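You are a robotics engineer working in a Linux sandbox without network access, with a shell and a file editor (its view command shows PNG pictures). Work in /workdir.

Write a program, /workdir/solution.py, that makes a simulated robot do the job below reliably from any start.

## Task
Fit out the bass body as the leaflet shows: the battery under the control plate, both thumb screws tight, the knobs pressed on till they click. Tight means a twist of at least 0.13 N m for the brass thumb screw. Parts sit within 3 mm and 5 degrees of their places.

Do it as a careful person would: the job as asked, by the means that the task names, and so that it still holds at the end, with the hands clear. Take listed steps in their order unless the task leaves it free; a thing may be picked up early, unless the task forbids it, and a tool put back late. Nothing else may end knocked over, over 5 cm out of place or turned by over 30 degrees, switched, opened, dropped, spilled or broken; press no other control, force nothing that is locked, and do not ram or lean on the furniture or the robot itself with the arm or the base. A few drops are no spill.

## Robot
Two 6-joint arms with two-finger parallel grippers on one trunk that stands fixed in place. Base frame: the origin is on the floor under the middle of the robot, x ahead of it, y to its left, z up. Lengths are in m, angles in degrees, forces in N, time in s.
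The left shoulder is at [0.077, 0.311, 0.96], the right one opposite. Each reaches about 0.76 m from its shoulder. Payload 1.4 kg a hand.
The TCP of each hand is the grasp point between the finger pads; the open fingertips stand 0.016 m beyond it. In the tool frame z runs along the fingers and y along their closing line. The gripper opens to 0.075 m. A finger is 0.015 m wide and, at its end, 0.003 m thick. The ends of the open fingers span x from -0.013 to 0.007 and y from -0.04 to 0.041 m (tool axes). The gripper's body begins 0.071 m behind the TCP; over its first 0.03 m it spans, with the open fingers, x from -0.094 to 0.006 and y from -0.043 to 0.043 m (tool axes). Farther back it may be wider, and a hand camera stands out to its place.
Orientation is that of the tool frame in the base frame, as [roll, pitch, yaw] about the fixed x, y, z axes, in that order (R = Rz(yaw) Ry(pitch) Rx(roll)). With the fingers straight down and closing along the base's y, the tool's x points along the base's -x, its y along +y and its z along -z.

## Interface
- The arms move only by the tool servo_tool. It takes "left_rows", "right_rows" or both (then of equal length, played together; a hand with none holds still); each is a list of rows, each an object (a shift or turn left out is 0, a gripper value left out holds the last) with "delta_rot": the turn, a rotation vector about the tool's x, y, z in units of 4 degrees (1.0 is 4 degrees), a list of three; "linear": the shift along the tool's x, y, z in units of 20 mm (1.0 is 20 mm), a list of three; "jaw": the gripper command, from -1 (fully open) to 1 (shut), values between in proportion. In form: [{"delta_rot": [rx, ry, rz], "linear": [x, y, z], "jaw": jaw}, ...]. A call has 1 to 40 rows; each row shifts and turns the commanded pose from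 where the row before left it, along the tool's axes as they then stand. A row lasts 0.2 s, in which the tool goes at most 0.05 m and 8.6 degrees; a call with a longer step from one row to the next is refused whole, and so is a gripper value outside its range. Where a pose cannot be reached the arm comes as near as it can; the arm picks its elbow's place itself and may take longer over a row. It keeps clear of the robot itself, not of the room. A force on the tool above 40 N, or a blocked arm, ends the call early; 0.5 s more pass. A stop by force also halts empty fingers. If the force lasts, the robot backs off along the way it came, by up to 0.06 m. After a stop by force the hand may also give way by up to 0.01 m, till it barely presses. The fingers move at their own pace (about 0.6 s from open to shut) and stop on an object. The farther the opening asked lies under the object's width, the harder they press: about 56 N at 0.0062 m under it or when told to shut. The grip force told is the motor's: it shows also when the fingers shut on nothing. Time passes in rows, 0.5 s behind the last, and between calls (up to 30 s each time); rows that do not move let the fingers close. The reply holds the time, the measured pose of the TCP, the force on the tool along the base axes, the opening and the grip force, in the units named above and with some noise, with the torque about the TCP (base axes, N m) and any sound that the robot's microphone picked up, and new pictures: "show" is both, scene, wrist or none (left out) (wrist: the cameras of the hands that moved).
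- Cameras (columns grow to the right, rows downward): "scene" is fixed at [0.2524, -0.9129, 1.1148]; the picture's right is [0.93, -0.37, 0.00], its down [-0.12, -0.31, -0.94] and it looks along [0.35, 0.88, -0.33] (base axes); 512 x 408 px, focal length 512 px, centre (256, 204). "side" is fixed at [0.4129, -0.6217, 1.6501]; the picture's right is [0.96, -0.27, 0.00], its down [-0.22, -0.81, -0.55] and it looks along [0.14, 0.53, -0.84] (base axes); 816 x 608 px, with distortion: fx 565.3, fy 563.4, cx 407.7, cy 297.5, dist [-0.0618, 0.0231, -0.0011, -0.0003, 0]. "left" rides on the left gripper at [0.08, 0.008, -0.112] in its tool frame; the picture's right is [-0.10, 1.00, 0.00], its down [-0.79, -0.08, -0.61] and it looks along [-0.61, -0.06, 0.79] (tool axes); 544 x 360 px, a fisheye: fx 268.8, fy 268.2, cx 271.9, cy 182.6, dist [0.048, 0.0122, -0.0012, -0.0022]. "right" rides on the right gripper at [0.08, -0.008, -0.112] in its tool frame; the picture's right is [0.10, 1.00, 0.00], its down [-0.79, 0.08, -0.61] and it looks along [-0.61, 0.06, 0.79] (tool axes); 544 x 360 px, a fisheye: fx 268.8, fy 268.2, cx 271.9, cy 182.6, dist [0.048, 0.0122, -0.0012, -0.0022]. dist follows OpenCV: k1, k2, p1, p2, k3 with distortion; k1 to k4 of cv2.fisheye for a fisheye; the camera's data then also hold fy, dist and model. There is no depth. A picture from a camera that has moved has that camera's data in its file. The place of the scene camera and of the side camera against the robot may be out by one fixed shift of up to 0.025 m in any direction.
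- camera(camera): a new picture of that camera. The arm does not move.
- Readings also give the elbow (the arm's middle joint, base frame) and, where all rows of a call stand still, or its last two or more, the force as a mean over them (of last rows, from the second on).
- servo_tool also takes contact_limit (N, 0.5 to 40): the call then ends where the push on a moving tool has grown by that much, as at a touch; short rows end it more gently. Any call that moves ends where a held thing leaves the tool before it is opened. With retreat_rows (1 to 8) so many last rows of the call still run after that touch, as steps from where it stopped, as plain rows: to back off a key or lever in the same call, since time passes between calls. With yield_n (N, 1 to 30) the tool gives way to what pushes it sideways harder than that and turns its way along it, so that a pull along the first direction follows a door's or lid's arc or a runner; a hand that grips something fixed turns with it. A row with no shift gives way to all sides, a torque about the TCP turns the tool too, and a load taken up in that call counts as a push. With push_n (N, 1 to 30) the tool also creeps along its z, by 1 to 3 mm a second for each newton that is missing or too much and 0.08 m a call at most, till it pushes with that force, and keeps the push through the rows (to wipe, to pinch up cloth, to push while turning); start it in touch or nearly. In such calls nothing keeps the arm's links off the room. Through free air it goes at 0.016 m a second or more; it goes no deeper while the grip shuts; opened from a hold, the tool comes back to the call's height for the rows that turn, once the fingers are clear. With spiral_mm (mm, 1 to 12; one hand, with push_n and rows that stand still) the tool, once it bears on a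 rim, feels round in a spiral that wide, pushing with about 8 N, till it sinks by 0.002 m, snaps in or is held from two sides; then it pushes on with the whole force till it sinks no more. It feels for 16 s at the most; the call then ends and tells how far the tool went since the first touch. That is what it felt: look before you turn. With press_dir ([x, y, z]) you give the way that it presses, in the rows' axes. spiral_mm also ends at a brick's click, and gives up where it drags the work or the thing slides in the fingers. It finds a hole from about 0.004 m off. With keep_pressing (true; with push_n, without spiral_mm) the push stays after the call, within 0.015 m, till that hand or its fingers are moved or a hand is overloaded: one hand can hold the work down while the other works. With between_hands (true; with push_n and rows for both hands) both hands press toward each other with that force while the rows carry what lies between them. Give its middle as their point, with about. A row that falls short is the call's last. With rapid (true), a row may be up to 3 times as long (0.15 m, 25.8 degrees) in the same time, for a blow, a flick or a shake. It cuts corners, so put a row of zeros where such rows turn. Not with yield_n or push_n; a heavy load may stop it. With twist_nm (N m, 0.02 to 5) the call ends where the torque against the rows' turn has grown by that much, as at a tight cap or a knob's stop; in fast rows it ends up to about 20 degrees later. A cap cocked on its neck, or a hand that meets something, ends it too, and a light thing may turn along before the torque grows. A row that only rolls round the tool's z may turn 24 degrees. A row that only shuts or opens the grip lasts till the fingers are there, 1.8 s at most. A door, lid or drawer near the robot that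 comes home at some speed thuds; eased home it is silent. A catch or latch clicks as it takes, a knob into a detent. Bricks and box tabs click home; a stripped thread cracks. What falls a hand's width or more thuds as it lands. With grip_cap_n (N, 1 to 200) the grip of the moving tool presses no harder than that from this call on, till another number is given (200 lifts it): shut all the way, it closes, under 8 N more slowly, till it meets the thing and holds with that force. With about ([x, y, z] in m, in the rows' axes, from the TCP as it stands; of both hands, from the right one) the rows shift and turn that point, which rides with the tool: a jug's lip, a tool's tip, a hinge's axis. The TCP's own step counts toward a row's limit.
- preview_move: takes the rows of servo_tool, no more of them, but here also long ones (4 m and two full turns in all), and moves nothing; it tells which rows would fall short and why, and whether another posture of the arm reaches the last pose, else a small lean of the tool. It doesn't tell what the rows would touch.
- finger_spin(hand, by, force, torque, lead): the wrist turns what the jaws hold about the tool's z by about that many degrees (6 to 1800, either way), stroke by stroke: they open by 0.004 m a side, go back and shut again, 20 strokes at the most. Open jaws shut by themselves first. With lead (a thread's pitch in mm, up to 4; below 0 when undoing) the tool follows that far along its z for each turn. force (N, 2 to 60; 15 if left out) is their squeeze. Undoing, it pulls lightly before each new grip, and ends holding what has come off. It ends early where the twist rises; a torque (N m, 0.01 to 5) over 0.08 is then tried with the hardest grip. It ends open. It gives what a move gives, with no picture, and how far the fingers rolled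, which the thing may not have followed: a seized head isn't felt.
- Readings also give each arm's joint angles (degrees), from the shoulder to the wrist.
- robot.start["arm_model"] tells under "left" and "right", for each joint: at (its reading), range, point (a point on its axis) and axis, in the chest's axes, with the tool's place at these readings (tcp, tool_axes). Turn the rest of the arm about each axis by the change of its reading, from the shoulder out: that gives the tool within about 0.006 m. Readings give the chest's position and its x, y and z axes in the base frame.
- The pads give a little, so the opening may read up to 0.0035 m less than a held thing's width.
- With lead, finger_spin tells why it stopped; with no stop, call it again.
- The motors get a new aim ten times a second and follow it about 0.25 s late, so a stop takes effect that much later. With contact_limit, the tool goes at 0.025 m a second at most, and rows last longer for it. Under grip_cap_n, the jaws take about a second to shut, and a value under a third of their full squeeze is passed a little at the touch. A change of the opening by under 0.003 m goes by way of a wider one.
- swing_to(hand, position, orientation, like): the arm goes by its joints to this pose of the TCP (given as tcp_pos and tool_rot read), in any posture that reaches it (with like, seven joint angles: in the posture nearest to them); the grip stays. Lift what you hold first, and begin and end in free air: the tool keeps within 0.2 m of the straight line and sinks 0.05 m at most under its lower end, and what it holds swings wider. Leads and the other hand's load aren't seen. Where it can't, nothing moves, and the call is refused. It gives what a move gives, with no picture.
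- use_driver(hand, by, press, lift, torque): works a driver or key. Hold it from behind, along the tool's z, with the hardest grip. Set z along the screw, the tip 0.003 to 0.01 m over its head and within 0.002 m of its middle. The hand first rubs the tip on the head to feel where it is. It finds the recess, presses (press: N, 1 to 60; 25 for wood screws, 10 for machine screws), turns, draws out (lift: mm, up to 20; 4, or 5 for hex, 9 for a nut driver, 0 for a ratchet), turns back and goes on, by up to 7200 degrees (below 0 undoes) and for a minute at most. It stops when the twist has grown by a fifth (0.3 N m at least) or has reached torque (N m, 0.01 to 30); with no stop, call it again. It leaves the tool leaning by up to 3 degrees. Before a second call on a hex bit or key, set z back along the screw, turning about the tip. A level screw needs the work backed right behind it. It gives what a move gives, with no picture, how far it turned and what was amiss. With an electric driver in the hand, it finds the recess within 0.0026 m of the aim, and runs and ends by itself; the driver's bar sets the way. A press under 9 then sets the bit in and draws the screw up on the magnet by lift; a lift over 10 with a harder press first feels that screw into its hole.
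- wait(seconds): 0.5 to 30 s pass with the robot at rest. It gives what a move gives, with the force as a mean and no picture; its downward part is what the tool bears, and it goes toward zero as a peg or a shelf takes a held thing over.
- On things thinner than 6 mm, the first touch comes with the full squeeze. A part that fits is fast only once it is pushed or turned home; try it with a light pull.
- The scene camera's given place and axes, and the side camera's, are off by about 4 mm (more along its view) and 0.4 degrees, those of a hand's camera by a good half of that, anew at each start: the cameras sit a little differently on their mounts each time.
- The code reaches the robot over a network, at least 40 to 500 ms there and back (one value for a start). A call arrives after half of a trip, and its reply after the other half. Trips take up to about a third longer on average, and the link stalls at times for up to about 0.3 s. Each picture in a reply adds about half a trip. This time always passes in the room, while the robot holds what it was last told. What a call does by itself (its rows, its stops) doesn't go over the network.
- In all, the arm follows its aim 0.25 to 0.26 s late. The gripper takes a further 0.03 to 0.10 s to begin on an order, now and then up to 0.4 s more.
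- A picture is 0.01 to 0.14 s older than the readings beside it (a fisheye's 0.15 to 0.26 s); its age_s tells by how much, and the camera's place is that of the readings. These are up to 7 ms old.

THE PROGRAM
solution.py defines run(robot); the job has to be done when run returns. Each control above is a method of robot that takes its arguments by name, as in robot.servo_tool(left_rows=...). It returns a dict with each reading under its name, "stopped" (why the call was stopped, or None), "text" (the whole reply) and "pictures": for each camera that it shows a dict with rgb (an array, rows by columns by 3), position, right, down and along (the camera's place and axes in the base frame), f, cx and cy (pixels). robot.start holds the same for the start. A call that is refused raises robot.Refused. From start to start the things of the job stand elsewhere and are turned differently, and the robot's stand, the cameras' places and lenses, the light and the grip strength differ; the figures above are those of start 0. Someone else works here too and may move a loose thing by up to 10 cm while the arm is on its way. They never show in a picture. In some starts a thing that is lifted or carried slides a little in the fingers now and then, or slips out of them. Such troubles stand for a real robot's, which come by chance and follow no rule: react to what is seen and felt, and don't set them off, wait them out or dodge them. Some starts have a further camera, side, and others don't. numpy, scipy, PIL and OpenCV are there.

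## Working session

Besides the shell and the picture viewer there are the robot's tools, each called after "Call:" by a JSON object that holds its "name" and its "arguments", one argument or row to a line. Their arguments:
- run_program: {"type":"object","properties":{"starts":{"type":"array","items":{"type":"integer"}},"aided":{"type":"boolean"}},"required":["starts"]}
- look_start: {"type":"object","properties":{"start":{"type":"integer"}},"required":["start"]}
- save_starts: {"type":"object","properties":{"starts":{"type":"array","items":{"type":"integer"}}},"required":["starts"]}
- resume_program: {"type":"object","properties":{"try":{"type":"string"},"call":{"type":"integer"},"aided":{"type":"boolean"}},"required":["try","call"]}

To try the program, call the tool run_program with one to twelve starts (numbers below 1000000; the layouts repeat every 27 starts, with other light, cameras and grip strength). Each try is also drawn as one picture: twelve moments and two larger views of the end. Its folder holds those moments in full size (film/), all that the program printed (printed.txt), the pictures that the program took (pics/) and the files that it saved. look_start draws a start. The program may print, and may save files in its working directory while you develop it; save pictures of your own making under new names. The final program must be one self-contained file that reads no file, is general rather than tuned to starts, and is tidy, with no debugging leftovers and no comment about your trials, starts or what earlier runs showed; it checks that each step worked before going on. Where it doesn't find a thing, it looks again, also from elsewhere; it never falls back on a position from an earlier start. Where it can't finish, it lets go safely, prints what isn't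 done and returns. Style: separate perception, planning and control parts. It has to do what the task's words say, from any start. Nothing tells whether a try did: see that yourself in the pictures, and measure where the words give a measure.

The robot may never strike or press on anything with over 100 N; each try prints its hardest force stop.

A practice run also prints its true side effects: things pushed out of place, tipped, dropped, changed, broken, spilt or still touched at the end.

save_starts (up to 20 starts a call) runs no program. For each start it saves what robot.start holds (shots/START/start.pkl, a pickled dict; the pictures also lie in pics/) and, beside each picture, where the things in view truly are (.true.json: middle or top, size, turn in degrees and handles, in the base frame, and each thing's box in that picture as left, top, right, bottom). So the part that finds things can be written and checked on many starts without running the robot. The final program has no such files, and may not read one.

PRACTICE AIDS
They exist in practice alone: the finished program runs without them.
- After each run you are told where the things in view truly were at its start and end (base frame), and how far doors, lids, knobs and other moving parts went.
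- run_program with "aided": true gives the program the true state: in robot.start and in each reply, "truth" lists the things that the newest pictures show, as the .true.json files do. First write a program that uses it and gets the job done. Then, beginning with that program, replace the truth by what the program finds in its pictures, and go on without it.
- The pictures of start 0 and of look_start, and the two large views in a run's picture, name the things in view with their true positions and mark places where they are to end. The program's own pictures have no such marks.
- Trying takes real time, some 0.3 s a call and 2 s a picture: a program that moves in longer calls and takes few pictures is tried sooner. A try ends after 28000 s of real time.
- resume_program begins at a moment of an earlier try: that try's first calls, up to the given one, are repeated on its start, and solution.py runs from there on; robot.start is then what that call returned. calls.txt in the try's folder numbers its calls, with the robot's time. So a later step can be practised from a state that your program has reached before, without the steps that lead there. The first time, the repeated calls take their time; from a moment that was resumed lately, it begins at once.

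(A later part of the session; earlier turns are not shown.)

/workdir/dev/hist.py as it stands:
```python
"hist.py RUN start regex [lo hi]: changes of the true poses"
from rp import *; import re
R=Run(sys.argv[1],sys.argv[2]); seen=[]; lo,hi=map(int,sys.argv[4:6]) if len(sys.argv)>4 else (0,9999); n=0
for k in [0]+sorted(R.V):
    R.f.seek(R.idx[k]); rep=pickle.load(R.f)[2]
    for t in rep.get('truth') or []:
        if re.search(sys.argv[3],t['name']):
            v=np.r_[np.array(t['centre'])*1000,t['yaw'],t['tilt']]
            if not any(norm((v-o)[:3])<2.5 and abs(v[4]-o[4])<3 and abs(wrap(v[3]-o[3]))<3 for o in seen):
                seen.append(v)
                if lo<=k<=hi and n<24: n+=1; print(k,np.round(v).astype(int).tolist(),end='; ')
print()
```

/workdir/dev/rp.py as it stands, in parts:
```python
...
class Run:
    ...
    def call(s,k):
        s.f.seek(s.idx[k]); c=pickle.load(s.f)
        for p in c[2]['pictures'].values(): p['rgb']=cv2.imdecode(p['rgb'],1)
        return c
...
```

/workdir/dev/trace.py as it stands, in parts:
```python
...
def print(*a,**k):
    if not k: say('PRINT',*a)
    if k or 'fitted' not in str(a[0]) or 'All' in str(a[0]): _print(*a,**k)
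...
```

Call:
{"name": "run_program", "arguments": {
  "starts": [27,28,29,30,85,33,34,89,36,42,70,126],
  "aided": true
}}

```text
start 27: the program ran to its end; ended at 2359 s after 1255 calls; force stops 0; side effects: none; picture: runs/019_start27/film.png
truly, at the start (base frame, m): sunburst bass body middle [0.603, 0.045, 0.749], turned 0.0 degrees; long black pickup middle [0.639, 0.312, 0.737], turned -1.0 degrees; short cream pickup middle [0.505, 0.364, 0.737], turned 141.0 degrees; short cream pickup middle [0.362, 0.333, 0.732], turned -152.0 degrees; brass saddle middle [0.369, 0.455, 0.727], turned 95.0 degrees; brass saddle middle [0.551, 0.486, 0.728], turned -134.0 degrees; brass saddle middle [0.482, 0.273, 0.732], turned 81.0 degrees; brass saddle middle [0.723, 0.317, 0.727], turned 153.0 degrees; rosewood thumb rest middle [0.403, -0.41, 0.728], turned 74.0 degrees; blue block battery middle [0.558, -0.255, 0.733], turned 96.0 degrees; control plate middle [0.663, -0.247, 0.742], turned -90.0 degrees; brass thumb screw middle [0.453, -0.137, 0.73], turned -180.0 degrees; brass thumb screw middle [0.762, -0.271, 0.73], turned -43.0 degrees; black control knob middle [0.34, -0.201, 0.729], turned 42.0 degrees; black control knob middle [0.603, -0.252, 0.734], turned -154.0 degrees; black control knob middle [0.454, -0.414, 0.729], turned -4.0 degrees
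truly, at the end (base frame, m): sunburst bass body middle [0.603, 0.045, 0.749], turned 0.0 degrees; long black pickup middle [0.486, 0.05, 0.762], turned 180.0 degrees; short cream pickup middle [0.61, 0.028, 0.762], turned 180.0 degrees; short cream pickup middle [0.577, 0.07, 0.762], turned -180.0 degrees; brass saddle middle [0.419, 0.078, 0.772], turned 0.0 degrees; brass saddle middle [0.419, 0.041, 0.772], turned 180.0 degrees; brass saddle middle [0.42, 0.059, 0.772], turned 0.0 degrees; brass saddle middle [0.419, 0.021, 0.772], turned 180.0 degrees; rosewood thumb rest middle [0.548, 0.134, 0.77], turned 0.0 degrees; blue block battery middle [0.461, -0.034, 0.736], turned 0.0 degrees; control plate middle [0.461, -0.033, 0.765], turned -1.0 degrees; brass thumb screw middle [0.388, -0.034, 0.766], turned -145.0 degrees; brass thumb screw middle [0.536, -0.034, 0.766], turned -36.0 degrees; black control knob middle [0.423, -0.033, 0.776], turned -18.0 degrees; black control knob middle [0.499, -0.034, 0.776], turned -152.0 degrees; black control knob middle [0.461, -0.033, 0.776], turned -63.0 degrees
thumb screw: the fingers don't find its head
thumb screw: it doesn't come tight
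All parts are fitted.
1255 calls, cpu 123 s, wall 3282 s

start 28: the program ran to its end; ended at 2181 s after 1004 calls; force stops 0; side effects: none; picture: runs/019_start28/film.png
truly, at the start (base frame, m): sunburst bass body middle [0.509, -0.059, 0.749], turned -1.0 degrees; long black pickup middle [0.402, 0.4, 0.732], turned -133.0 degrees; short cream pickup middle [0.705, 0.238, 0.732], turned 58.0 degrees; short cream pickup middle [0.63, 0.209, 0.732], turned -169.0 degrees; brass saddle middle [0.488, 0.258, 0.732], turned 39.0 degrees; brass saddle middle [0.502, 0.213, 0.732], turned 11.0 degrees; brass saddle middle [0.507, 0.133, 0.727], turned -18.0 degrees; brass saddle middle [0.254, 0.302, 0.727], turned 85.0 degrees; rosewood thumb rest middle [0.46, -0.299, 0.733], turned -59.0 degrees; blue block battery middle [0.315, -0.515, 0.728], turned 37.0 degrees; control plate middle [0.641, -0.354, 0.735], turned -107.0 degrees; brass thumb screw middle [0.3, -0.323, 0.735], turned 114.0 degrees; brass thumb screw middle [0.343, -0.48, 0.73], turned -50.0 degrees; black control knob middle [0.382, -0.504, 0.729], turned 25.0 degrees; black control knob middle [0.447, -0.391, 0.734], turned -128.0 degrees; black control knob middle [0.344, -0.333, 0.734], turned 127.0 degrees
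truly, at the end (base frame, m): sunburst bass body middle [0.509, -0.059, 0.749], turned -1.0 degrees; long black pickup middle [0.391, -0.053, 0.762], turned 179.0 degrees; short cream pickup middle [0.516, -0.076, 0.762], turned -1.0 degrees; short cream pickup middle [0.483, -0.033, 0.762], turned 179.0 degrees; brass saddle middle [0.326, -0.043, 0.772], turned -1.0 degrees; brass saddle middle [0.325, -0.062, 0.772], turned -1.0 degrees; brass saddle middle [0.325, -0.081, 0.772], turned 179.0 degrees; brass saddle middle [0.325, -0.023, 0.772], turned 179.0 degrees; rosewood thumb rest middle [0.454, 0.032, 0.77], turned -1.0 degrees; blue block battery middle [0.367, -0.137, 0.736], turned -1.0 degrees; control plate middle [0.367, -0.136, 0.765], turned 0.0 degrees; brass thumb screw middle [0.293, -0.136, 0.766], turned 19.0 degrees; brass thumb screw middle [0.441, -0.138, 0.766], turned 78.0 degrees; black control knob middle [0.367, -0.136, 0.776], turned 24.0 degrees; black control knob middle [0.405, -0.136, 0.776], turned -132.0 degrees; black control knob middle [0.329, -0.136, 0.776], turned 125.0 degrees
All parts are fitted.
1004 calls, cpu 99 s, wall 3194 s

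start 29: the program ran to its end; ended at 1891 s after 1020 calls; force stops 0; side effects: none; picture: runs/019_start29/film.png
truly, at the start (base frame, m): sunburst bass body middle [0.453, -0.004, 0.749], turned 0.0 degrees; long black pickup middle [0.258, 0.401, 0.732], turned 51.0 degrees; short cream pickup middle [0.206, 0.283, 0.732], turned -155.0 degrees; short cream pickup middle [0.401, 0.383, 0.732], turned 73.0 degrees; brass saddle middle [0.465, 0.453, 0.728], turned -74.0 degrees; brass saddle middle [0.358, 0.304, 0.732], turned 120.0 degrees; brass saddle middle [0.664, 0.298, 0.727], turned -68.0 degrees; brass saddle middle [0.3, 0.268, 0.732], turned -94.0 degrees; rosewood thumb rest middle [0.459, -0.454, 0.728], turned -127.0 degrees; blue block battery middle [0.399, -0.276, 0.733], turned -170.0 degrees; control plate middle [0.502, -0.299, 0.742], turned 83.0 degrees; brass thumb screw middle [0.302, -0.474, 0.73], turned 120.0 degrees; brass thumb screw middle [0.615, -0.219, 0.73], turned -132.0 degrees; black control knob middle [0.341, -0.216, 0.734], turned 78.0 degrees; black control knob middle [0.233, -0.443, 0.729], turned 65.0 degrees; black control knob middle [0.394, -0.363, 0.734], turned 79.0 degrees
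truly, at the end (base frame, m): sunburst bass body middle [0.453, -0.004, 0.749], turned 0.0 degrees; long black pickup middle [0.335, 0.0, 0.762], turned 0.0 degrees; short cream pickup middle [0.427, 0.021, 0.762], turned 0.0 degrees; short cream pickup middle [0.46, -0.021, 0.762], turned 0.0 degrees; brass saddle middle [0.269, -0.009, 0.772], turned 180.0 degrees; brass saddle middle [0.27, 0.009, 0.772], turned 0.0 degrees; brass saddle middle [0.27, -0.029, 0.772], turned 180.0 degrees; brass saddle middle [0.27, 0.029, 0.772], turned 180.0 degrees; rosewood thumb rest middle [0.398, 0.085, 0.77], turned 180.0 degrees; blue block battery middle [0.312, -0.084, 0.736], turned -1.0 degrees; control plate middle [0.312, -0.084, 0.765], turned 180.0 degrees; brass thumb screw middle [0.238, -0.084, 0.766], turned -10.0 degrees; brass thumb screw middle [0.386, -0.084, 0.766], turned -80.0 degrees; black control knob middle [0.312, -0.084, 0.776], turned 167.0 degrees; black control knob middle [0.274, -0.083, 0.776], turned 26.0 degrees; black control knob middle [0.35, -0.084, 0.776], turned 22.0 degrees
saddle: it isn't where it was seen
All parts are fitted.
1020 calls, cpu 63 s, wall 3027 s

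start 30: the program ran to its end; ended at 2377 s after 1123 calls; force stops 0; side effects: none; picture: runs/019_start30/film.png
truly, at the start (base frame, m): sunburst bass body middle [0.456, 0.038, 0.749], turned -1.0 degrees; long black pickup middle [0.503, 0.329, 0.737], turned 0.0 degrees; short cream pickup middle [0.407, 0.471, 0.732], turned -11.0 degrees; short cream pickup middle [0.203, 0.278, 0.732], turned -149.0 degrees; brass saddle middle [0.213, 0.371, 0.727], turned 84.0 degrees; brass saddle middle [0.549, 0.343, 0.727], turned -168.0 degrees; brass saddle middle [0.588, 0.383, 0.727], turned -61.0 degrees; brass saddle middle [0.218, 0.428, 0.727], turned -19.0 degrees; rosewood thumb rest middle [0.252, -0.368, 0.728], turned 176.0 degrees; blue block battery middle [0.405, -0.224, 0.733], turned 140.0 degrees; control plate middle [0.513, -0.247, 0.742], turned -90.0 degrees; brass thumb screw middle [0.59, -0.276, 0.73], turned 87.0 degrees; brass thumb screw middle [0.564, -0.205, 0.73], turned -67.0 degrees; black control knob middle [0.206, -0.253, 0.729], turned -93.0 degrees; black control knob middle [0.371, -0.166, 0.734], turned -163.0 degrees; black control knob middle [0.326, -0.216, 0.734], turned 28.0 degrees
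truly, at the end (base frame, m): sunburst bass body middle [0.456, 0.038, 0.749], turned -1.0 degrees; long black pickup middle [0.338, 0.043, 0.762], turned 179.0 degrees; short cream pickup middle [0.462, 0.021, 0.762], turned -1.0 degrees; short cream pickup middle [0.43, 0.064, 0.762], turned 180.0 degrees; brass saddle middle [0.272, 0.072, 0.772], turned 179.0 degrees; brass saddle middle [0.271, 0.035, 0.772], turned 179.0 degrees; brass saddle middle [0.271, 0.015, 0.772], turned 179.0 degrees; brass saddle middle [0.272, 0.054, 0.772], turned 0.0 degrees; rosewood thumb rest middle [0.4, 0.127, 0.77], turned 0.0 degrees; blue block battery middle [0.314, -0.041, 0.736], turned -1.0 degrees; control plate middle [0.314, -0.041, 0.765], turned 0.0 degrees; brass thumb screw middle [0.388, -0.041, 0.766], turned 62.0 degrees; brass thumb screw middle [0.24, -0.04, 0.766], turned -6.0 degrees; black control knob middle [0.276, -0.04, 0.776], turned -151.0 degrees; black control knob middle [0.352, -0.041, 0.776], turned -115.0 degrees; black control knob middle [0.314, -0.041, 0.776], turned -24.0 degrees
control plate: it is no longer where it was
control plate: it isn't where it was seen
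All parts are fitted.
1123 calls, cpu 85 s, wall 3273 s

start 85: the program ran to its end; ended at 4952 s after 1869 calls; force stops 0; side effects: plate screw is still touched; picture: runs/019_start85/film.png
truly, at the start (base frame, m): sunburst bass body middle [0.507, -0.057, 0.749], turned 177.0 degrees; long black pickup middle [0.553, 0.229, 0.737], turned 0.0 degrees; short cream pickup middle [0.242, 0.207, 0.732], turned 178.0 degrees; short cream pickup middle [0.264, 0.303, 0.732], turned -96.0 degrees; brass saddle middle [0.36, 0.161, 0.732], turned -76.0 degrees; brass saddle middle [0.338, 0.347, 0.727], turned 96.0 degrees; brass saddle middle [0.629, 0.253, 0.727], turned 68.0 degrees; brass saddle middle [0.435, 0.381, 0.727], turned 55.0 degrees; rosewood thumb rest middle [0.241, -0.361, 0.728], turned -78.0 degrees; blue block battery middle [0.37, -0.471, 0.728], turned 67.0 degrees; control plate middle [0.515, -0.399, 0.741], turned 22.0 degrees; brass thumb screw middle [0.479, -0.515, 0.73], turned -87.0 degrees; brass thumb screw middle [0.366, -0.382, 0.735], turned -54.0 degrees; black control knob middle [0.614, -0.311, 0.729], turned -145.0 degrees; black control knob middle [0.633, -0.263, 0.729], turned -96.0 degrees; black control knob middle [0.435, -0.281, 0.734], turned 127.0 degrees
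truly, at the end (base frame, m): sunburst bass body middle [0.484, -0.049, 0.749], turned 112.0 degrees; long black pickup middle [0.245, 0.129, 0.73], turned 172.0 degrees; short cream pickup middle [0.425, -0.372, 0.739], turned -110.0 degrees; short cream pickup middle [0.4, -0.242, 0.776], turned 33.0 degrees; brass saddle middle [0.459, -0.355, 0.732], turned 167.0 degrees; brass saddle middle [0.521, 0.364, 0.728], turned 10.0 degrees; brass saddle middle [0.251, 0.038, 0.728], turned -23.0 degrees; brass saddle middle [0.403, -0.466, 0.732], turned -162.0 degrees; rosewood thumb rest middle [0.423, -0.134, 0.77], turned -68.0 degrees; blue block battery middle [0.612, -0.149, 0.736], turned 113.0 degrees; control plate middle [0.611, -0.148, 0.765], turned -68.0 degrees; brass thumb screw middle [0.468, -0.55, 0.73], turned 8.0 degrees; brass thumb screw middle [0.583, -0.081, 0.768], turned -141.0 degrees; black control knob middle [0.616, -0.317, 0.729], turned -140.0 degrees; black control knob middle [0.633, -0.286, 0.73], turned 23.0 degrees; black control knob middle [0.389, -0.36, 0.734], turned 156.0 degrees
body: stopped in row 4 (right hand): the arm was blocked (hand on something outside); the commanded pose is now the measured one
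saddle: it is no longer where it was
saddle: the body isn't where it was
saddle: the body isn't where it was
saddle: the body isn't where it was
saddle: it isn't where it was seen
saddle: the body isn't where it was
saddle: the body isn't where it was
saddle: it isn't where it was seen
saddle: the body isn't where it was
saddle: the body isn't where it was
saddle: the body isn't where it was
cream pickup: the body isn't where it was
cream pickup: the body isn't where it was
cream pickup: the body isn't where it was
cream pickup: the body isn't where it was
cream pickup: it isn't where it was seen
cream pickup: the body isn't where it was
cream pickup: it isn't where it was seen
cream pickup: it isn't where it was seen
cream pickup: it isn't where it was seen
cream pickup: it isn't where it was seen
cream pickup: it isn't where it was seen
long pickup: the body isn't where it was
long pickup: the body isn't where it was
long pickup: the body isn't where it was
long pickup: the fingers didn't get down beside it
long pickup: the body isn't where it was
long pickup: the body isn't where it was
long pickup: the body isn't where it was
long pickup: it isn't where it was seen
long pickup: stopped in row 1 (right hand): the held thing left the tool; the commanded pose is now the measured one
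long pickup: it isn't where it was seen
long pickup: it isn't where it was seen
battery: stopped in row 9 (right hand): the held thing left the tool; the commanded pose is now the measured one
                                                      ^^^^^^^^^^^^^^^^^^^^^^^^^^^^^^^^^^^^
RuntimeError: dev time limit

1869 calls, cpu 679 s, wall 5802 s

start 33: the program ran to its end; ended at 2321 s after 1191 calls; force stops 2, the hardest at 40 N; side effects: none; picture: runs/019_start33/film.png
truly, at the start (base frame, m): sunburst bass body middle [0.559, 0.056, 0.749], turned -1.0 degrees; long black pickup middle [0.659, 0.304, 0.732], turned -31.0 degrees; short cream pickup middle [0.587, 0.499, 0.732], turned 102.0 degrees; short cream pickup middle [0.446, 0.382, 0.737], turned 58.0 degrees; brass saddle middle [0.379, 0.343, 0.732], turned 66.0 degrees; brass saddle middle [0.302, 0.289, 0.727], turned -142.0 degrees; brass saddle middle [0.452, 0.303, 0.732], turned -162.0 degrees; brass saddle middle [0.46, 0.263, 0.732], turned 99.0 degrees; rosewood thumb rest middle [0.376, -0.22, 0.733], turned -84.0 degrees; blue block battery middle [0.59, -0.394, 0.728], turned 122.0 degrees; control plate middle [0.613, -0.247, 0.742], turned -90.0 degrees; brass thumb screw middle [0.533, -0.361, 0.73], turned 48.0 degrees; brass thumb screw middle [0.544, -0.114, 0.73], turned 109.0 degrees; black control knob middle [0.691, -0.325, 0.729], turned -159.0 degrees; black control knob middle [0.44, -0.375, 0.729], turned -8.0 degrees; black control knob middle [0.312, -0.249, 0.729], turned -141.0 degrees
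truly, at the end (base frame, m): sunburst bass body middle [0.559, 0.056, 0.749], turned -1.0 degrees; long black pickup middle [0.441, 0.063, 0.762], turned 179.0 degrees; short cream pickup middle [0.565, 0.04, 0.762], turned -1.0 degrees; short cream pickup middle [0.534, 0.082, 0.762], turned -1.0 degrees; brass saddle middle [0.375, 0.074, 0.772], turned -1.0 degrees; brass saddle middle [0.376, 0.093, 0.772], turned 179.0 degrees; brass saddle middle [0.375, 0.055, 0.772], turned 179.0 degrees; brass saddle middle [0.375, 0.037, 0.772], turned -1.0 degrees; rosewood thumb rest middle [0.505, 0.147, 0.77], turned -1.0 degrees; blue block battery middle [0.416, -0.019, 0.736], turned -1.0 degrees; control plate middle [0.415, -0.02, 0.765], turned -2.0 degrees; brass thumb screw middle [0.49, -0.022, 0.766], turned 18.0 degrees; brass thumb screw middle [0.342, -0.019, 0.766], turned -21.0 degrees; black control knob middle [0.453, -0.021, 0.776], turned -158.0 degrees; black control knob middle [0.415, -0.02, 0.776], turned -7.0 degrees; black control knob middle [0.378, -0.019, 0.776], turned -135.0 degrees
saddle: it is no longer where it was
saddle: it isn't where it was seen
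long pickup: stopped in row 7 (left hand): the force on the tool passed its limit at 40 N (the readings are from after the stop); the commanded pose is now the measured one
thumb screw: stopped in row 5 (right hand): the force on the tool passed its limit at 40 N (the readings are from after the stop); the commanded pose is now the measured one
All parts are fitted.
1191 calls, cpu 128 s, wall 3347 s

start 34: the program ran to its end; ended at 2643 s after 1157 calls; force stops 0; side effects: none; picture: runs/019_start34/film.png
truly, at the start (base frame, m): sunburst bass body middle [0.603, -0.055, 0.749], turned 0.0 degrees; long black pickup middle [0.745, 0.182, 0.732], turned -173.0 degrees; short cream pickup middle [0.525, 0.226, 0.737], turned -78.0 degrees; short cream pickup middle [0.475, 0.286, 0.737], turned -112.0 degrees; brass saddle middle [0.37, 0.167, 0.727], turned -62.0 degrees; brass saddle middle [0.501, 0.395, 0.728], turned -49.0 degrees; brass saddle middle [0.362, 0.24, 0.727], turned -120.0 degrees; brass saddle middle [0.403, 0.347, 0.727], turned 160.0 degrees; rosewood thumb rest middle [0.538, -0.503, 0.728], turned -18.0 degrees; blue block battery middle [0.519, -0.294, 0.733], turned 160.0 degrees; control plate middle [0.663, -0.347, 0.742], turned -90.0 degrees; brass thumb screw middle [0.345, -0.313, 0.73], turned 49.0 degrees; brass thumb screw middle [0.398, -0.421, 0.735], turned 97.0 degrees; black control knob middle [0.742, -0.335, 0.729], turned 102.0 degrees; black control knob middle [0.591, -0.366, 0.734], turned 155.0 degrees; black control knob middle [0.448, -0.299, 0.734], turned 116.0 degrees
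truly, at the end (base frame, m): sunburst bass body middle [0.603, -0.055, 0.749], turned 0.0 degrees; long black pickup middle [0.486, -0.051, 0.762], turned 180.0 degrees; short cream pickup middle [0.61, -0.071, 0.762], turned 0.0 degrees; short cream pickup middle [0.578, -0.03, 0.762], turned 180.0 degrees; brass saddle middle [0.42, -0.04, 0.772], turned 0.0 degrees; brass saddle middle [0.419, -0.079, 0.772], turned -180.0 degrees; brass saddle middle [0.419, -0.022, 0.772], turned 180.0 degrees; brass saddle middle [0.419, -0.06, 0.772], turned 0.0 degrees; rosewood thumb rest middle [0.548, 0.034, 0.77], turned 0.0 degrees; blue block battery middle [0.463, -0.133, 0.736], turned 0.0 degrees; control plate middle [0.463, -0.133, 0.765], turned 0.0 degrees; brass thumb screw middle [0.536, -0.134, 0.766], turned -92.0 degrees; brass thumb screw middle [0.388, -0.134, 0.766], turned 5.0 degrees; black control knob middle [0.501, -0.133, 0.776], turned 54.0 degrees; black control knob middle [0.463, -0.133, 0.776], turned 103.0 degrees; black control knob middle [0.425, -0.134, 0.776], turned 65.0 degrees
battery: it is no longer where it was
thumb screw: it doesn't sit in its seat
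thumb screw: it isn't where it was seen
thumb screw: it isn't where it was seen
All parts are fitted.
1157 calls, cpu 87 s, wall 3778 s

start 89: the program ran to its end; ended at 2014 s after 1104 calls; force stops 0; side effects: none; picture: runs/019_start89/film.png
truly, at the start (base frame, m): sunburst bass body middle [0.603, -0.005, 0.749], turned 0.0 degrees; long black pickup middle [0.777, 0.228, 0.732], turned 175.0 degrees; short cream pickup middle [0.567, 0.274, 0.737], turned 147.0 degrees; short cream pickup middle [0.366, 0.2, 0.732], turned 89.0 degrees; brass saddle middle [0.496, 0.236, 0.732], turned 110.0 degrees; brass saddle middle [0.339, 0.312, 0.727], turned -166.0 degrees; brass saddle middle [0.37, 0.25, 0.727], turned -83.0 degrees; brass saddle middle [0.457, 0.277, 0.732], turned -84.0 degrees; rosewood thumb rest middle [0.338, -0.304, 0.728], turned 112.0 degrees; blue block battery middle [0.516, -0.451, 0.728], turned 24.0 degrees; control plate middle [0.648, -0.303, 0.742], turned -91.0 degrees; brass thumb screw middle [0.47, -0.189, 0.73], turned 0.0 degrees; brass thumb screw middle [0.447, -0.346, 0.735], turned -47.0 degrees; black control knob middle [0.397, -0.257, 0.734], turned -157.0 degrees; black control knob middle [0.529, -0.333, 0.734], turned 82.0 degrees; black control knob middle [0.736, -0.335, 0.729], turned 41.0 degrees
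truly, at the end (base frame, m): sunburst bass body middle [0.604, -0.004, 0.749], turned 0.0 degrees; long black pickup middle [0.485, 0.0, 0.762], turned 180.0 degrees; short cream pickup middle [0.611, -0.021, 0.762], turned -180.0 degrees; short cream pickup middle [0.578, 0.021, 0.762], turned -180.0 degrees; brass saddle middle [0.42, -0.028, 0.772], turned 0.0 degrees; brass saddle middle [0.42, 0.028, 0.772], turned 0.0 degrees; brass saddle middle [0.42, 0.009, 0.772], turned -180.0 degrees; brass saddle middle [0.42, -0.009, 0.772], turned -180.0 degrees; rosewood thumb rest middle [0.551, 0.094, 0.77], turned -180.0 degrees; blue block battery middle [0.462, -0.084, 0.736], turned 0.0 degrees; control plate middle [0.462, -0.084, 0.765], turned 1.0 degrees; brass thumb screw middle [0.537, -0.084, 0.766], turned 159.0 degrees; brass thumb screw middle [0.389, -0.084, 0.766], turned -118.0 degrees; black control knob middle [0.424, -0.084, 0.776], turned -156.0 degrees; black control knob middle [0.5, -0.083, 0.776], turned 143.0 degrees; black control knob middle [0.462, -0.084, 0.776], turned 45.0 degrees
knob: it doesn't click
All parts are fitted.
1104 calls, cpu 98 s, wall 3115 s

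start 36: the program ran to its end; ended at 1711 s after 978 calls; force stops 0; side effects: none; picture: runs/019_start36/film.png
truly, at the start (base frame, m): sunburst bass body middle [0.511, -0.058, 0.749], turned -3.0 degrees; long black pickup middle [0.51, 0.195, 0.737], turned 0.0 degrees; short cream pickup middle [0.66, 0.222, 0.732], turned -111.0 degrees; short cream pickup middle [0.255, 0.241, 0.732], turned 44.0 degrees; brass saddle middle [0.42, 0.249, 0.732], turned -3.0 degrees; brass saddle middle [0.3, 0.327, 0.727], turned 104.0 degrees; brass saddle middle [0.24, 0.166, 0.727], turned -86.0 degrees; brass saddle middle [0.363, 0.367, 0.727], turned 9.0 degrees; rosewood thumb rest middle [0.628, -0.336, 0.728], turned 62.0 degrees; blue block battery middle [0.483, -0.302, 0.733], turned -90.0 degrees; control plate middle [0.563, -0.347, 0.742], turned -90.0 degrees; brass thumb screw middle [0.238, -0.302, 0.73], turned -101.0 degrees; brass thumb screw middle [0.302, -0.465, 0.73], turned -165.0 degrees; black control knob middle [0.274, -0.259, 0.729], turned 91.0 degrees; black control knob middle [0.464, -0.42, 0.734], turned 66.0 degrees; black control knob middle [0.372, -0.507, 0.729], turned 82.0 degrees
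truly, at the end (base frame, m): sunburst bass body middle [0.511, -0.058, 0.749], turned -3.0 degrees; long black pickup middle [0.394, -0.047, 0.762], turned -3.0 degrees; short cream pickup middle [0.517, -0.075, 0.762], turned 177.0 degrees; short cream pickup middle [0.487, -0.031, 0.762], turned -3.0 degrees; brass saddle middle [0.327, -0.072, 0.772], turned 177.0 degrees; brass saddle middle [0.328, -0.034, 0.772], turned -3.0 degrees; brass saddle middle [0.329, -0.015, 0.772], turned -3.0 degrees; brass saddle middle [0.327, -0.054, 0.772], turned 177.0 degrees; rosewood thumb rest middle [0.459, 0.034, 0.77], turned -3.0 degrees; blue block battery middle [0.365, -0.129, 0.736], turned -4.0 degrees; control plate middle [0.366, -0.13, 0.765], turned 177.0 degrees; brass thumb screw middle [0.293, -0.127, 0.766], turned 122.0 degrees; brass thumb screw middle [0.44, -0.134, 0.766], turned -47.0 degrees; black control knob middle [0.328, -0.128, 0.776], turned 91.0 degrees; black control knob middle [0.404, -0.132, 0.776], turned -27.0 degrees; black control knob middle [0.366, -0.13, 0.776], turned 76.0 degrees
All parts are fitted.
978 calls, cpu 65 s, wall 2759 s

start 42: the program ran to its end; ended at 1985 s after 1076 calls; force stops 0; side effects: none; picture: runs/019_start42/film.png
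truly, at the start (base frame, m): sunburst bass body middle [0.553, -0.065, 0.749], turned 0.0 degrees; long black pickup middle [0.737, 0.17, 0.732], turned -56.0 degrees; short cream pickup middle [0.301, 0.21, 0.732], turned -98.0 degrees; short cream pickup middle [0.554, 0.186, 0.737], turned 149.0 degrees; brass saddle middle [0.67, 0.272, 0.727], turned 110.0 degrees; brass saddle middle [0.495, 0.383, 0.727], turned -15.0 degrees; brass saddle middle [0.453, 0.359, 0.727], turned 92.0 degrees; brass saddle middle [0.499, 0.188, 0.732], turned 42.0 degrees; rosewood thumb rest middle [0.497, -0.396, 0.733], turned 98.0 degrees; blue block battery middle [0.548, -0.408, 0.733], turned 103.0 degrees; control plate middle [0.613, -0.347, 0.742], turned -90.0 degrees; brass thumb screw middle [0.687, -0.366, 0.73], turned -137.0 degrees; brass thumb screw middle [0.328, -0.28, 0.73], turned 89.0 degrees; black control knob middle [0.718, -0.268, 0.729], turned 4.0 degrees; black control knob middle [0.675, -0.48, 0.729], turned 4.0 degrees; black control knob middle [0.553, -0.278, 0.734], turned 68.0 degrees
truly, at the end (base frame, m): sunburst bass body middle [0.554, -0.064, 0.749], turned 0.0 degrees; long black pickup middle [0.435, -0.06, 0.762], turned 180.0 degrees; short cream pickup middle [0.528, -0.039, 0.762], turned 180.0 degrees; short cream pickup middle [0.56, -0.081, 0.762], turned 180.0 degrees; brass saddle middle [0.369, -0.087, 0.772], turned 0.0 degrees; brass saddle middle [0.369, -0.049, 0.772], turned 180.0 degrees; brass saddle middle [0.37, -0.03, 0.772], turned 0.0 degrees; brass saddle middle [0.37, -0.068, 0.772], turned 0.0 degrees; rosewood thumb rest middle [0.498, 0.025, 0.77], turned 180.0 degrees; blue block battery middle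 [0.411, -0.143, 0.736], turned 0.0 degrees; control plate middle [0.411, -0.142, 0.765], turned 0.0 degrees; brass thumb screw middle [0.486, -0.144, 0.766], turned -99.0 degrees; brass thumb screw middle [0.338, -0.143, 0.766], turned 128.0 degrees; black control knob middle [0.449, -0.143, 0.776], turned 122.0 degrees; black control knob middle [0.373, -0.142, 0.776], turned 167.0 degrees; black control knob middle [0.411, -0.142, 0.776], turned 95.0 degrees
saddle: it isn't where it was seen
thumb screw: the arm fell short of a pose
knob: it doesn't click
All parts are fitted.
1076 calls, cpu 107 s, wall 3022 s

start 70: the program ran to its end; ended at 1994 s after 1098 calls; force stops 0; side effects: none; picture: runs/019_start70/film.png
truly, at the start (base frame, m): sunburst bass body middle [0.513, 0.001, 0.749], turned 0.0 degrees; long black pickup middle [0.553, 0.279, 0.737], turned 0.0 degrees; short cream pickup middle [0.4, 0.317, 0.737], turned -115.0 degrees; short cream pickup middle [0.493, 0.319, 0.737], turned 62.0 degrees; brass saddle middle [0.647, 0.2, 0.727], turned -148.0 degrees; brass saddle middle [0.45, 0.442, 0.728], turned 166.0 degrees; brass saddle middle [0.344, 0.345, 0.732], turned 24.0 degrees; brass saddle middle [0.399, 0.427, 0.727], turned -109.0 degrees; rosewood thumb rest middle [0.37, -0.493, 0.728], turned -10.0 degrees; blue block battery middle [0.498, -0.44, 0.728], turned 5.0 degrees; control plate middle [0.568, -0.272, 0.742], turned -88.0 degrees; brass thumb screw middle [0.367, -0.168, 0.73], turned -169.0 degrees; brass thumb screw middle [0.237, -0.213, 0.73], turned -42.0 degrees; black control knob middle [0.504, -0.282, 0.734], turned -36.0 degrees; black control knob middle [0.441, -0.251,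 0.734], turned 146.0 degrees; black control knob middle [0.326, -0.436, 0.729], turned 45.0 degrees
truly, at the end (base frame, m): sunburst bass body middle [0.513, 0.001, 0.749], turned 0.0 degrees; long black pickup middle [0.395, 0.004, 0.762], turned -180.0 degrees; short cream pickup middle [0.487, 0.026, 0.762], turned -179.0 degrees; short cream pickup middle [0.52, -0.016, 0.762], turned 0.0 degrees; brass saddle middle [0.329, -0.024, 0.772], turned -180.0 degrees; brass saddle middle [0.33, -0.005, 0.772], turned 0.0 degrees; brass saddle middle [0.329, 0.032, 0.772], turned -180.0 degrees; brass saddle middle [0.329, 0.013, 0.772], turned -180.0 degrees; rosewood thumb rest middle [0.457, 0.09, 0.77], turned 0.0 degrees; blue block battery middle [0.372, -0.08, 0.736], turned -1.0 degrees; control plate middle [0.374, -0.079, 0.765], turned -179.0 degrees; brass thumb screw middle [0.447, -0.079, 0.766], turned -6.0 degrees; brass thumb screw middle [0.299, -0.08, 0.766], turned -114.0 degrees; black control knob middle [0.412, -0.078, 0.776], turned -175.0 degrees; black control knob middle [0.374, -0.079, 0.776], turned -131.0 degrees; black control knob middle [0.336, -0.079, 0.776], turned 132.0 degrees
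saddle: it doesn't go into its seat
knob: it isn't where it was seen
All parts are fitted.
1098 calls, cpu 117 s, wall 3214 s

start 126: the program ran to its end; ended at 2452 s after 1111 calls; force stops 0; side effects: none; picture: runs/019_start126/film.png
truly, at the start (base frame, m): sunburst bass body middle [0.605, -0.048, 0.749], turned -2.0 degrees; long black pickup middle [0.653, 0.229, 0.737], turned 0.0 degrees; short cream pickup middle [0.566, 0.241, 0.737], turned 167.0 degrees; short cream pickup middle [0.508, 0.253, 0.737], turned -7.0 degrees; brass saddle middle [0.732, 0.287, 0.727], turned -71.0 degrees; brass saddle middle [0.361, 0.36, 0.727], turned 141.0 degrees; brass saddle middle [0.376, 0.192, 0.727], turned -24.0 degrees; brass saddle middle [0.778, 0.153, 0.727], turned -177.0 degrees; rosewood thumb rest middle [0.35, -0.339, 0.728], turned -137.0 degrees; blue block battery middle [0.565, -0.382, 0.733], turned 180.0 degrees; control plate middle [0.656, -0.376, 0.742], turned 101.0 degrees; brass thumb screw middle [0.477, -0.472, 0.73], turned -125.0 degrees; brass thumb screw middle [0.783, -0.262, 0.73], turned 116.0 degrees; black control knob middle [0.411, -0.478, 0.729], turned -111.0 degrees; black control knob middle [0.557, -0.296, 0.734], turned 141.0 degrees; black control knob middle [0.493, -0.428, 0.734], turned 156.0 degrees
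truly, at the end (base frame, m): sunburst bass body middle [0.605, -0.047, 0.749], turned -2.0 degrees; long black pickup middle [0.488, -0.04, 0.762], turned 178.0 degrees; short cream pickup middle [0.611, -0.064, 0.762], turned 178.0 degrees; short cream pickup middle [0.58, -0.021, 0.762], turned -3.0 degrees; brass saddle middle [0.421, -0.047, 0.772], turned -2.0 degrees; brass saddle middle [0.423, -0.009, 0.772], turned -2.0 degrees; brass saddle middle [0.422, -0.028, 0.772], turned -2.0 degrees; brass saddle middle [0.421, -0.066, 0.772], turned 178.0 degrees; rosewood thumb rest middle [0.552, 0.044, 0.77], turned 178.0 degrees; blue block battery middle [0.461, -0.122, 0.736], turned -2.0 degrees; control plate middle [0.462, -0.122, 0.765], turned 178.0 degrees; brass thumb screw middle [0.388, -0.12, 0.766], turned -51.0 degrees; brass thumb screw middle [0.536, -0.125, 0.766], turned 165.0 degrees; black control knob middle [0.424, -0.121, 0.776], turned -115.0 degrees; black control knob middle [0.5, -0.123, 0.776], turned 139.0 degrees; black control knob middle [0.462, -0.122, 0.776], turned -118.0 degrees
saddle: it isn't where it was seen
All parts are fitted.
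1111 calls, cpu 104 s, wall 3436 s
```

```bash
cd /workdir; cp -r src src_019; N=4500 W=230 ./tt 019 85 '.' | sed -n '18,70p'; cd dev; python hist.py 019 85 body
```

```text
38 look l 144/147 15/16 0/0 | 
40 look l 93/102 82/87 36/89 | 
42 look l 0/0 36/56 7/11 | 
42 SURVEY left True [617.9 -72.3 176.8] [443.1 224.3 -0.4] cream(256,299,731 y83 t0 s0.97) saddle(333,343,727 y95 t0 s0.91) cream(235,204,731 y-2 t0 s0.94) saddle(624,248,727 y63 t0 s0.91) saddle(354,157,732 y101 t0 s0.91) long(54
43 PUSH r r0.49 t5 j6:-55 m26 [-159. 9. 0.]
45 look r 175/177 0/3 0/0 | 
49 descend [-0.2 0. -0. ] trim [-1.7 0.8 -4.4]
50 push [0.5 0.6 19.6] [-1.6, 0.5, 7.9] gap0.0
51 push [13. 1.3 19.8] [2.3, 0.5, 6.8] gap0.0
52 push [21.6 1.9 19.8] [5.2, 1.6, 3.8] gap0.0
53 push [31.3 2.3 19.9] [8.2, -0.8, 3.8] gap0.0
54 push [30.6 5.1 20.3] [3.9, -5.3, 5.1] gap0.0
55 push [23.4 8.2 21.6] [9.8, -2.3, 4.7] gap0.0
56 push [21.7 9.7 21.8] [12.4, -1.1, 5.9] gap0.0
57 push [24.8 9.7 21.6] [12.9, -0.2, 7.3] gap0.0
58 push [26.3 8.1 20.6] [12.1, 0.2, 8.5] gap0.0
59 ! servo_tool {'stopped': 'stopped in row 4 (right hand): the arm was blocked (hand on something outside); the commanded pose is now the measured one', 'stopped in row 4 (right hand)': 'the arm was blocked (hand on something out
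59 PRINT body: stopped in row 4 (right hand): the arm was blocked (hand on something outside); the commanded pose is now the measured one
61 look r 1/125 74/118 1/18 | 2/124 74/118 1/20 | 5/189 74/118 1/20 | MOVED [1.1 -0.1 0. 3.3 -0.5 -0.9 -0.1 -4.7 -2.4]
63 look r 5/182 77/84 3/41 | 17/182 76/84 3/41 | 7/182 77/84 3/41 | 61/177 77/84 4/41 | 8/181 77/84 53/107 | 
65 look r 4/185 85/102 0/0 | 9/189 85/102 0/0 | 4/185 85/102 0/0 | 65/166 85/102 0/0 | 4/185 85/102 53/117 | 
65 PUSH r r0.50 t0 j6:80 m22 [-159.1 7.7 0. ]
67 look r 1/144 1/3 5/94 | 14/163 2/3 5/94 | 2/145 2/3 6/95 | 16/132 2/3 5/94 | 2/145 1/3 19/108 | 
76 descend [2.4 2.2 10.7] trim [9. 0.7 -2.5]
77 push [2.1 2.4 36.3] [0.6, -2.4, 15.1] gap0.0
78 push [14.7 2.3 36.7] [2.0, -2.0, 16.4] gap0.0
79 push [25.8 2.7 36.7] [4.8, -3.3, 13.7] gap0.0
80 push [28.4 7.8 36.5] [3.0, -3.3, 11.7] gap0.0
81 push [18.1 12.2 36.7] [3.6, -2.1, 13.8] gap0.0
82 push [7.7 10.4 36.8] [4.7, -1.1, 16.5] gap0.0
83 push [1.1 6.6 36. ] [2.9, -1.7, 16.6] gap0.0
84 push [-1.7 3.1 34.3] [5.5, -0.1, 14.9] gap0.0
85 push [-3.5 0.7 33.5] [6.1, -1.3, 16.4] gap0.0
86 push [-3.6 -0.5 32.5] [6.1, -1.1, 15.3] gap0.0
87 push [-1.7 -1.4 31.9] [6.8, -1.3, 16.6] gap0.0
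88 push [-3.7 -0.8 30.3] [4.5, -0.9, 15.7] gap0.0
90 gone [-163. 6.7 0. ]
92 look r 15/189 95/100 1/56 | 23/189 93/100 3/55 | 16/189 94/100 4/57 | 58/162 94/100 1/56 | 17/189 93/100 57/86 | MOVED [5. -3.3 -0.5 0.2 -1.4 0.3 -0.4 -1.1 -0.4]
94 look r 10/174 125/139 3/101 | 16/175 125/139 3/101 | 11/174 125/139 5/101 | 1/105 125/139 3/101 | 9/174 125/139 88/148 | 
96 look r 13/173 68/71 0/8 | 13/162 68/71 0/8 | 13/173 68/71 0/8 | 60/176 68/71 0/8 | 15/173 68/71 50/54 | 
96 == inspect saddle(624,248,727 y63 t0 s0.91)
100 look l 0/0 29/36 0/0 | 0/0 29/36 0/0 | 0/0 29/36 0/0 | 23/130 30/36 0/0 | 0/0 29/36 23/124 | 
102 look l 0/0 22/35 0/0 | 0/0 22/35 0/0 | 0/0 22/35 0/0 | 22/95 23/35 0/0 | 0/0 22/35 35/159 | 
102 fit saddle 1.06/1.00 [0.1 -0. -0.1 -0. 0. 0.2] 1.11/1.00 [0.2 -0.1 -0.3 1.2 0.9 0.9] TRUE [-143.6 21.9 -0.2] yaw+0 tilt0 z0.727
102 found saddle(625,245,727 y67 t0 s0.97) TRUE [-143.6 21.9 -0.2] yaw+0 tilt0 z0.727
102 PICK saddle l seat None w22 r0.56 t30 j6:17 m27 > r0.26 t30 j6:77 m33 [-0. 0. 7.4] [254. 118. 727.5]
104 look l 0/10 27/30 0/4 | 0/10 27/30 0/4 | 0/10 27/30 0/4 | 20/160 27/30 0/4 | 0/10 27/30 22/198 | 
104 confirm True [1.0, 0.92] [-0.3 2.4 0.3 -0. -0.0 [507, -57, 749, 177, 0]; 61 [498, -80, 812, 121, 15]; 63 [499, -72, 759, 111, 2]; 92 [495, -71, 759, 111, 2]; 1188 [493, -72, 762, 112, 5]; 1399 [484, -49, 749, 112, 0]; 
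```

```bash
cd /workdir; for r in "017 4" "016 4" "016 31" "016 58"; do echo $r; N=900 W=150 ./tt $r 'PUSH|gone|body'; (cd dev; python hist.py $r body); done
```

```text
017 4
41 PUSH r r0.49 t5 j6:-55 m25 [-159.6 9.3 0. ]
61 gone [-128.8 14.2 -0. ]
67 PUSH r r0.41 t0 j6:-49 m45 [-42.8 -0.7 0. ]
79 gone [-12.2 5.8 -0. ]
85 PUSH r r0.41 t0 j6:-49 m44 [-42.9 -0.7 0. ]
97 gone [-12.3 4.9 -0. ]
103 PUSH r r0.41 t0 j6:-49 m44 [-42.8 -0.7 0. ]
115 gone [-12.4 5.5 -0. ]
762 ! servo_tool {'right hand out of reach, approached as far as the arm can': "row 27 (row 27: the arm would meet the robot's body; short by 0.008 m 
769 ! servo_tool {'right hand out of reach, approached as far as the arm can': "row 32 (row 32: the arm would meet the robot's body; short by 0.007 m 
0 [507, -57, 749, 177, 0]; 63 [395, -49, 749, -179, 0]; 
016 4
33 PUSH right r0.50 t0 j6:-69 m21 [-96.8 -25.2 0. ]
54 PUSH right r0.42 t15 j6:-80 m37 [-86.4 -46.9 -18.3]
 w.look_at(apply(W.body.pose,.04*X),.3); _print('body',a,'>',tru(w,'body',0*X),W.body.missing)
0 [507, -57, 749, 177, 0]; 54 [484, -56, 749, 179, 0]; 
016 31
33 PUSH right r0.50 t0 j6:-69 m22 [-96.8 -25.1 0. ]
54 PUSH right r0.41 t10 j6:-63 m54 [-95.3 -26.2 -15. ]
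0 [507, -57, 749, 177, 0]; 54 [468, -54, 749, 180, 0]; 75 [549, -54, 749, 176, 0]; 
016 58
33 PUSH right r0.50 t0 j6:-69 m22 [-96.8 -25.1 0. ]
54 PUSH right r0.36 t0 j6:-44 m51 [-100. -1.3 0. ]
0 [507, -57, 749, 177, 0]; 54 [407, -56, 749, -177, 0]; 80 [532, -51, 749, 176, 0]; 
```

```bash
cd /workdir/dev && cat > n.py <<'E'
from rp import *
for run,n,ks in (('019',85,range(49,64)),('017',4,list(range(47,62))+list(range(73,80)))):
  R=Run(run,n)
  for k in ks:
    nm,kw,rep=R.call(k)
    bd=[t for t in rep['truth'] if 'body' in t['name']]
    print(k,[(t['centre'],t['yaw'],t['tilt']) for t in bd],rep['right_tcp_pos'],rep['right_tool_rot'],rep['right_wrist_force'],rep['right_finger_gap'])
E
python n.py; python rp.py 019 full 85:45,61,63
```

```text
49 [([0.507, -0.057, 0.749], 177.0, 0)] [0.4928, -0.0407, 0.7753] [-173.3, 5.6, -89.7] [-0.2, -0.6, 1.1] 0.0
50 [([0.507, -0.057, 0.749], 177.0, 0)] [0.4934, -0.04, 0.7669] [-173.0, 5.3, -89.7] [-1.6, 0.5, 7.9] 0.0
51 [([0.507, -0.057, 0.749], 177.0, 0)] [0.4914, -0.0383, 0.7676] [-170.2, 5.6, -89.5] [2.3, 0.5, 6.8] 0.0
52 [([0.507, -0.057, 0.749], 177.0, 0)] [0.4856, -0.0367, 0.7682] [-168.4, 6.7, -89.3] [5.2, 1.6, 3.8] 0.0
53 [([0.507, -0.057, 0.749], 177.0, 0)] [0.4807, -0.0353, 0.7685] [-167.1, 7.3, -89.9] [8.2, -0.8, 3.8] 0.0
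54 [([0.493, -0.054, 0.748], 178.0, 0)] [0.4653, -0.0314, 0.769] [-167.1, 7.4, -89.1] [3.9, -5.3, 5.1] 0.0
55 [([0.473, -0.052, 0.749], 179.0, 0)] [0.4432, -0.0272, 0.7701] [-168.3, 7.6, -88.8] [9.8, -2.3, 4.7] 0.0
56 [([0.458, -0.05, 0.749], 179.0, 0)] [0.4268, -0.0247, 0.7702] [-169.9, 8.2, -88.7] [12.4, -1.1, 5.9] 0.0
57 [([0.447, -0.049, 0.749], 180.0, 0)] [0.4152, -0.0238, 0.7696] [-171.2, 7.4, -88.6] [12.9, -0.2, 7.3] 0.0
58 [([0.435, -0.049, 0.749], 180.0, 0)] [0.402, -0.0244, 0.7684] [-172.1, 7.0, -88.7] [12.1, 0.2, 8.5] 0.0
59 [([0.423, -0.049, 0.749], -180.0, 0)] [0.4052, -0.0211, 0.7744] [-168.7, 7.7, -88.1] [1.4, 0.2, 0.7] 0.0
60 [([0.498, -0.08, 0.812], 121.0, 15)] [0.5018, -0.0695, 0.8476] [176.0, 17.1, -152.3] [0.7, 1.5, -15.8] 0.0215
61 [([0.498, -0.08, 0.812], 121.0, 15)] [0.5017, -0.0695, 0.8477] [176.0, 17.1, -152.3] [-1.9, -0.4, -18.0] 0.0215
62 [([0.499, -0.072, 0.759], 111.0, 2)] [0.5083, -0.0625, 0.8997] [177.3, 19.7, -171.7] [-5.4, -2.4, -0.8] 0.0747
63 [([0.499, -0.072, 0.759], 111.0, 2)] [0.5086, -0.0632, 0.8999] [177.2, 19.7, -171.8] [-0.6, 0.2, 1.8] 0.0747
47 [([0.507, -0.057, 0.749], 177.0, 0)] [0.4928, -0.0409, 0.7755] [-173.4, 5.0, -89.6] [1.6, 0.1, 0.7] 0.0001
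48 [([0.507, -0.057, 0.749], 177.0, 0)] [0.492, -0.0397, 0.7665] [-173.1, 4.8, -89.4] [-3.8, -1.4, 9.2] 0.0001
49 [([0.507, -0.057, 0.749], 177.0, 0)] [0.4913, -0.0393, 0.7676] [-170.8, 5.0, -89.5] [5.5, 2.9, 6.1] 0.0001
50 [([0.507, -0.057, 0.749], 177.0, 0)] [0.4861, -0.0371, 0.7678] [-168.7, 5.8, -89.6] [5.6, 0.4, 6.7] 0.0001
51 [([0.507, -0.057, 0.749], 177.0, 0)] [0.4811, -0.0357, 0.769] [-167.2, 7.2, -89.7] [12.7, 2.4, 2.9] 0.0001
52 [([0.493, -0.054, 0.749], 178.0, 0)] [0.4643, -0.0313, 0.7694] [-167.3, 7.2, -89.3] [11.8, -0.3, 2.1] 0.0001
53 [([0.472, -0.051, 0.749], 179.0, 0)] [0.4429, -0.0273, 0.7698] [-169.0, 7.4, -88.8] [11.2, -1.2, 4.6] 0.0001
54 [([0.454, -0.05, 0.749], 179.0, 0)] [0.4234, -0.0252, 0.77] [-170.3, 7.2, -88.6] [11.0, -1.0, 6.1] 0.0001
55 [([0.442, -0.049, 0.749], 180.0, 0)] [0.411, -0.0245, 0.7694] [-171.8, 6.7, -88.4] [12.2, 0.2, 7.6] 0.0001
56 [([0.433, -0.049, 0.749], -180.0, 0)] [0.4002, -0.0258, 0.7686] [-172.7, 7.2, -88.6] [13.1, 0.5, 8.0] 0.0001
57 [([0.418, -0.049, 0.748], -179.0, 0)] [0.3844, -0.0253, 0.7682] [-173.5, 6.6, -88.8] [13.9, -0.5, 9.3] 0.0001
58 [([0.407, -0.049, 0.749], -179.0, 0)] [0.3727, -0.0256, 0.7678] [-173.7, 7.0, -89.4] [13.0, 0.3, 10.6] 0.0001
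59 [([0.396, -0.049, 0.749], -179.0, 0)] [0.3611, -0.0252, 0.7676] [-172.9, 6.7, -89.6] [13.5, 1.1, 11.4] 0.0001
60 [([0.395, -0.049, 0.749], -179.0, 0)] [0.3687, -0.0261, 0.7754] [-173.1, 5.5, -89.8] [-1.7, -2.7, 0.8] 0.0001
61 [([0.395, -0.049, 0.749], -179.0, 0)] [0.3679, -0.0289, 0.8015] [-173.4, 5.1, -89.7] [0.4, -0.4, -0.7] 0.0001
73 [([0.395, -0.049, 0.749], -179.0, 0)] [0.3796, -0.032, 0.7738] [-178.3, 2.9, -86.2] [-1.0, -1.1, 0.9] 0.0
74 [([0.395, -0.049, 0.749], -179.0, 0)] [0.381, -0.0319, 0.7653] [-178.1, 2.8, -86.3] [-4.7, -3.5, 10.3] 0.0
75 [([0.395, -0.049, 0.749], -179.0, 0)] [0.3778, -0.0291, 0.7662] [-175.3, 2.8, -86.1] [1.7, -0.2, 8.2] 0.0
76 [([0.395, -0.049, 0.749], -179.0, 0)] [0.3741, -0.0285, 0.7663] [-173.5, 3.4, -85.9] [1.8, -5.7, 8.8] 0.0
77 [([0.395, -0.049, 0.749], -179.0, 0)] [0.3659, -0.0255, 0.7666] [-172.5, 4.8, -86.2] [8.4, -1.6, 7.1] 0.0
78 [([0.395, -0.049, 0.749], -179.0, 0)] [0.3716, -0.026, 0.7727] [-178.1, 2.8, -86.2] [0.3, 0.6, 0.4] 0.0
79 [([0.395, -0.049, 0.749], -179.0, 0)] [0.3711, -0.0273, 0.798] [-178.6, 2.3, -86.2] [1.6, 1.1, -1.8] 0.0
```

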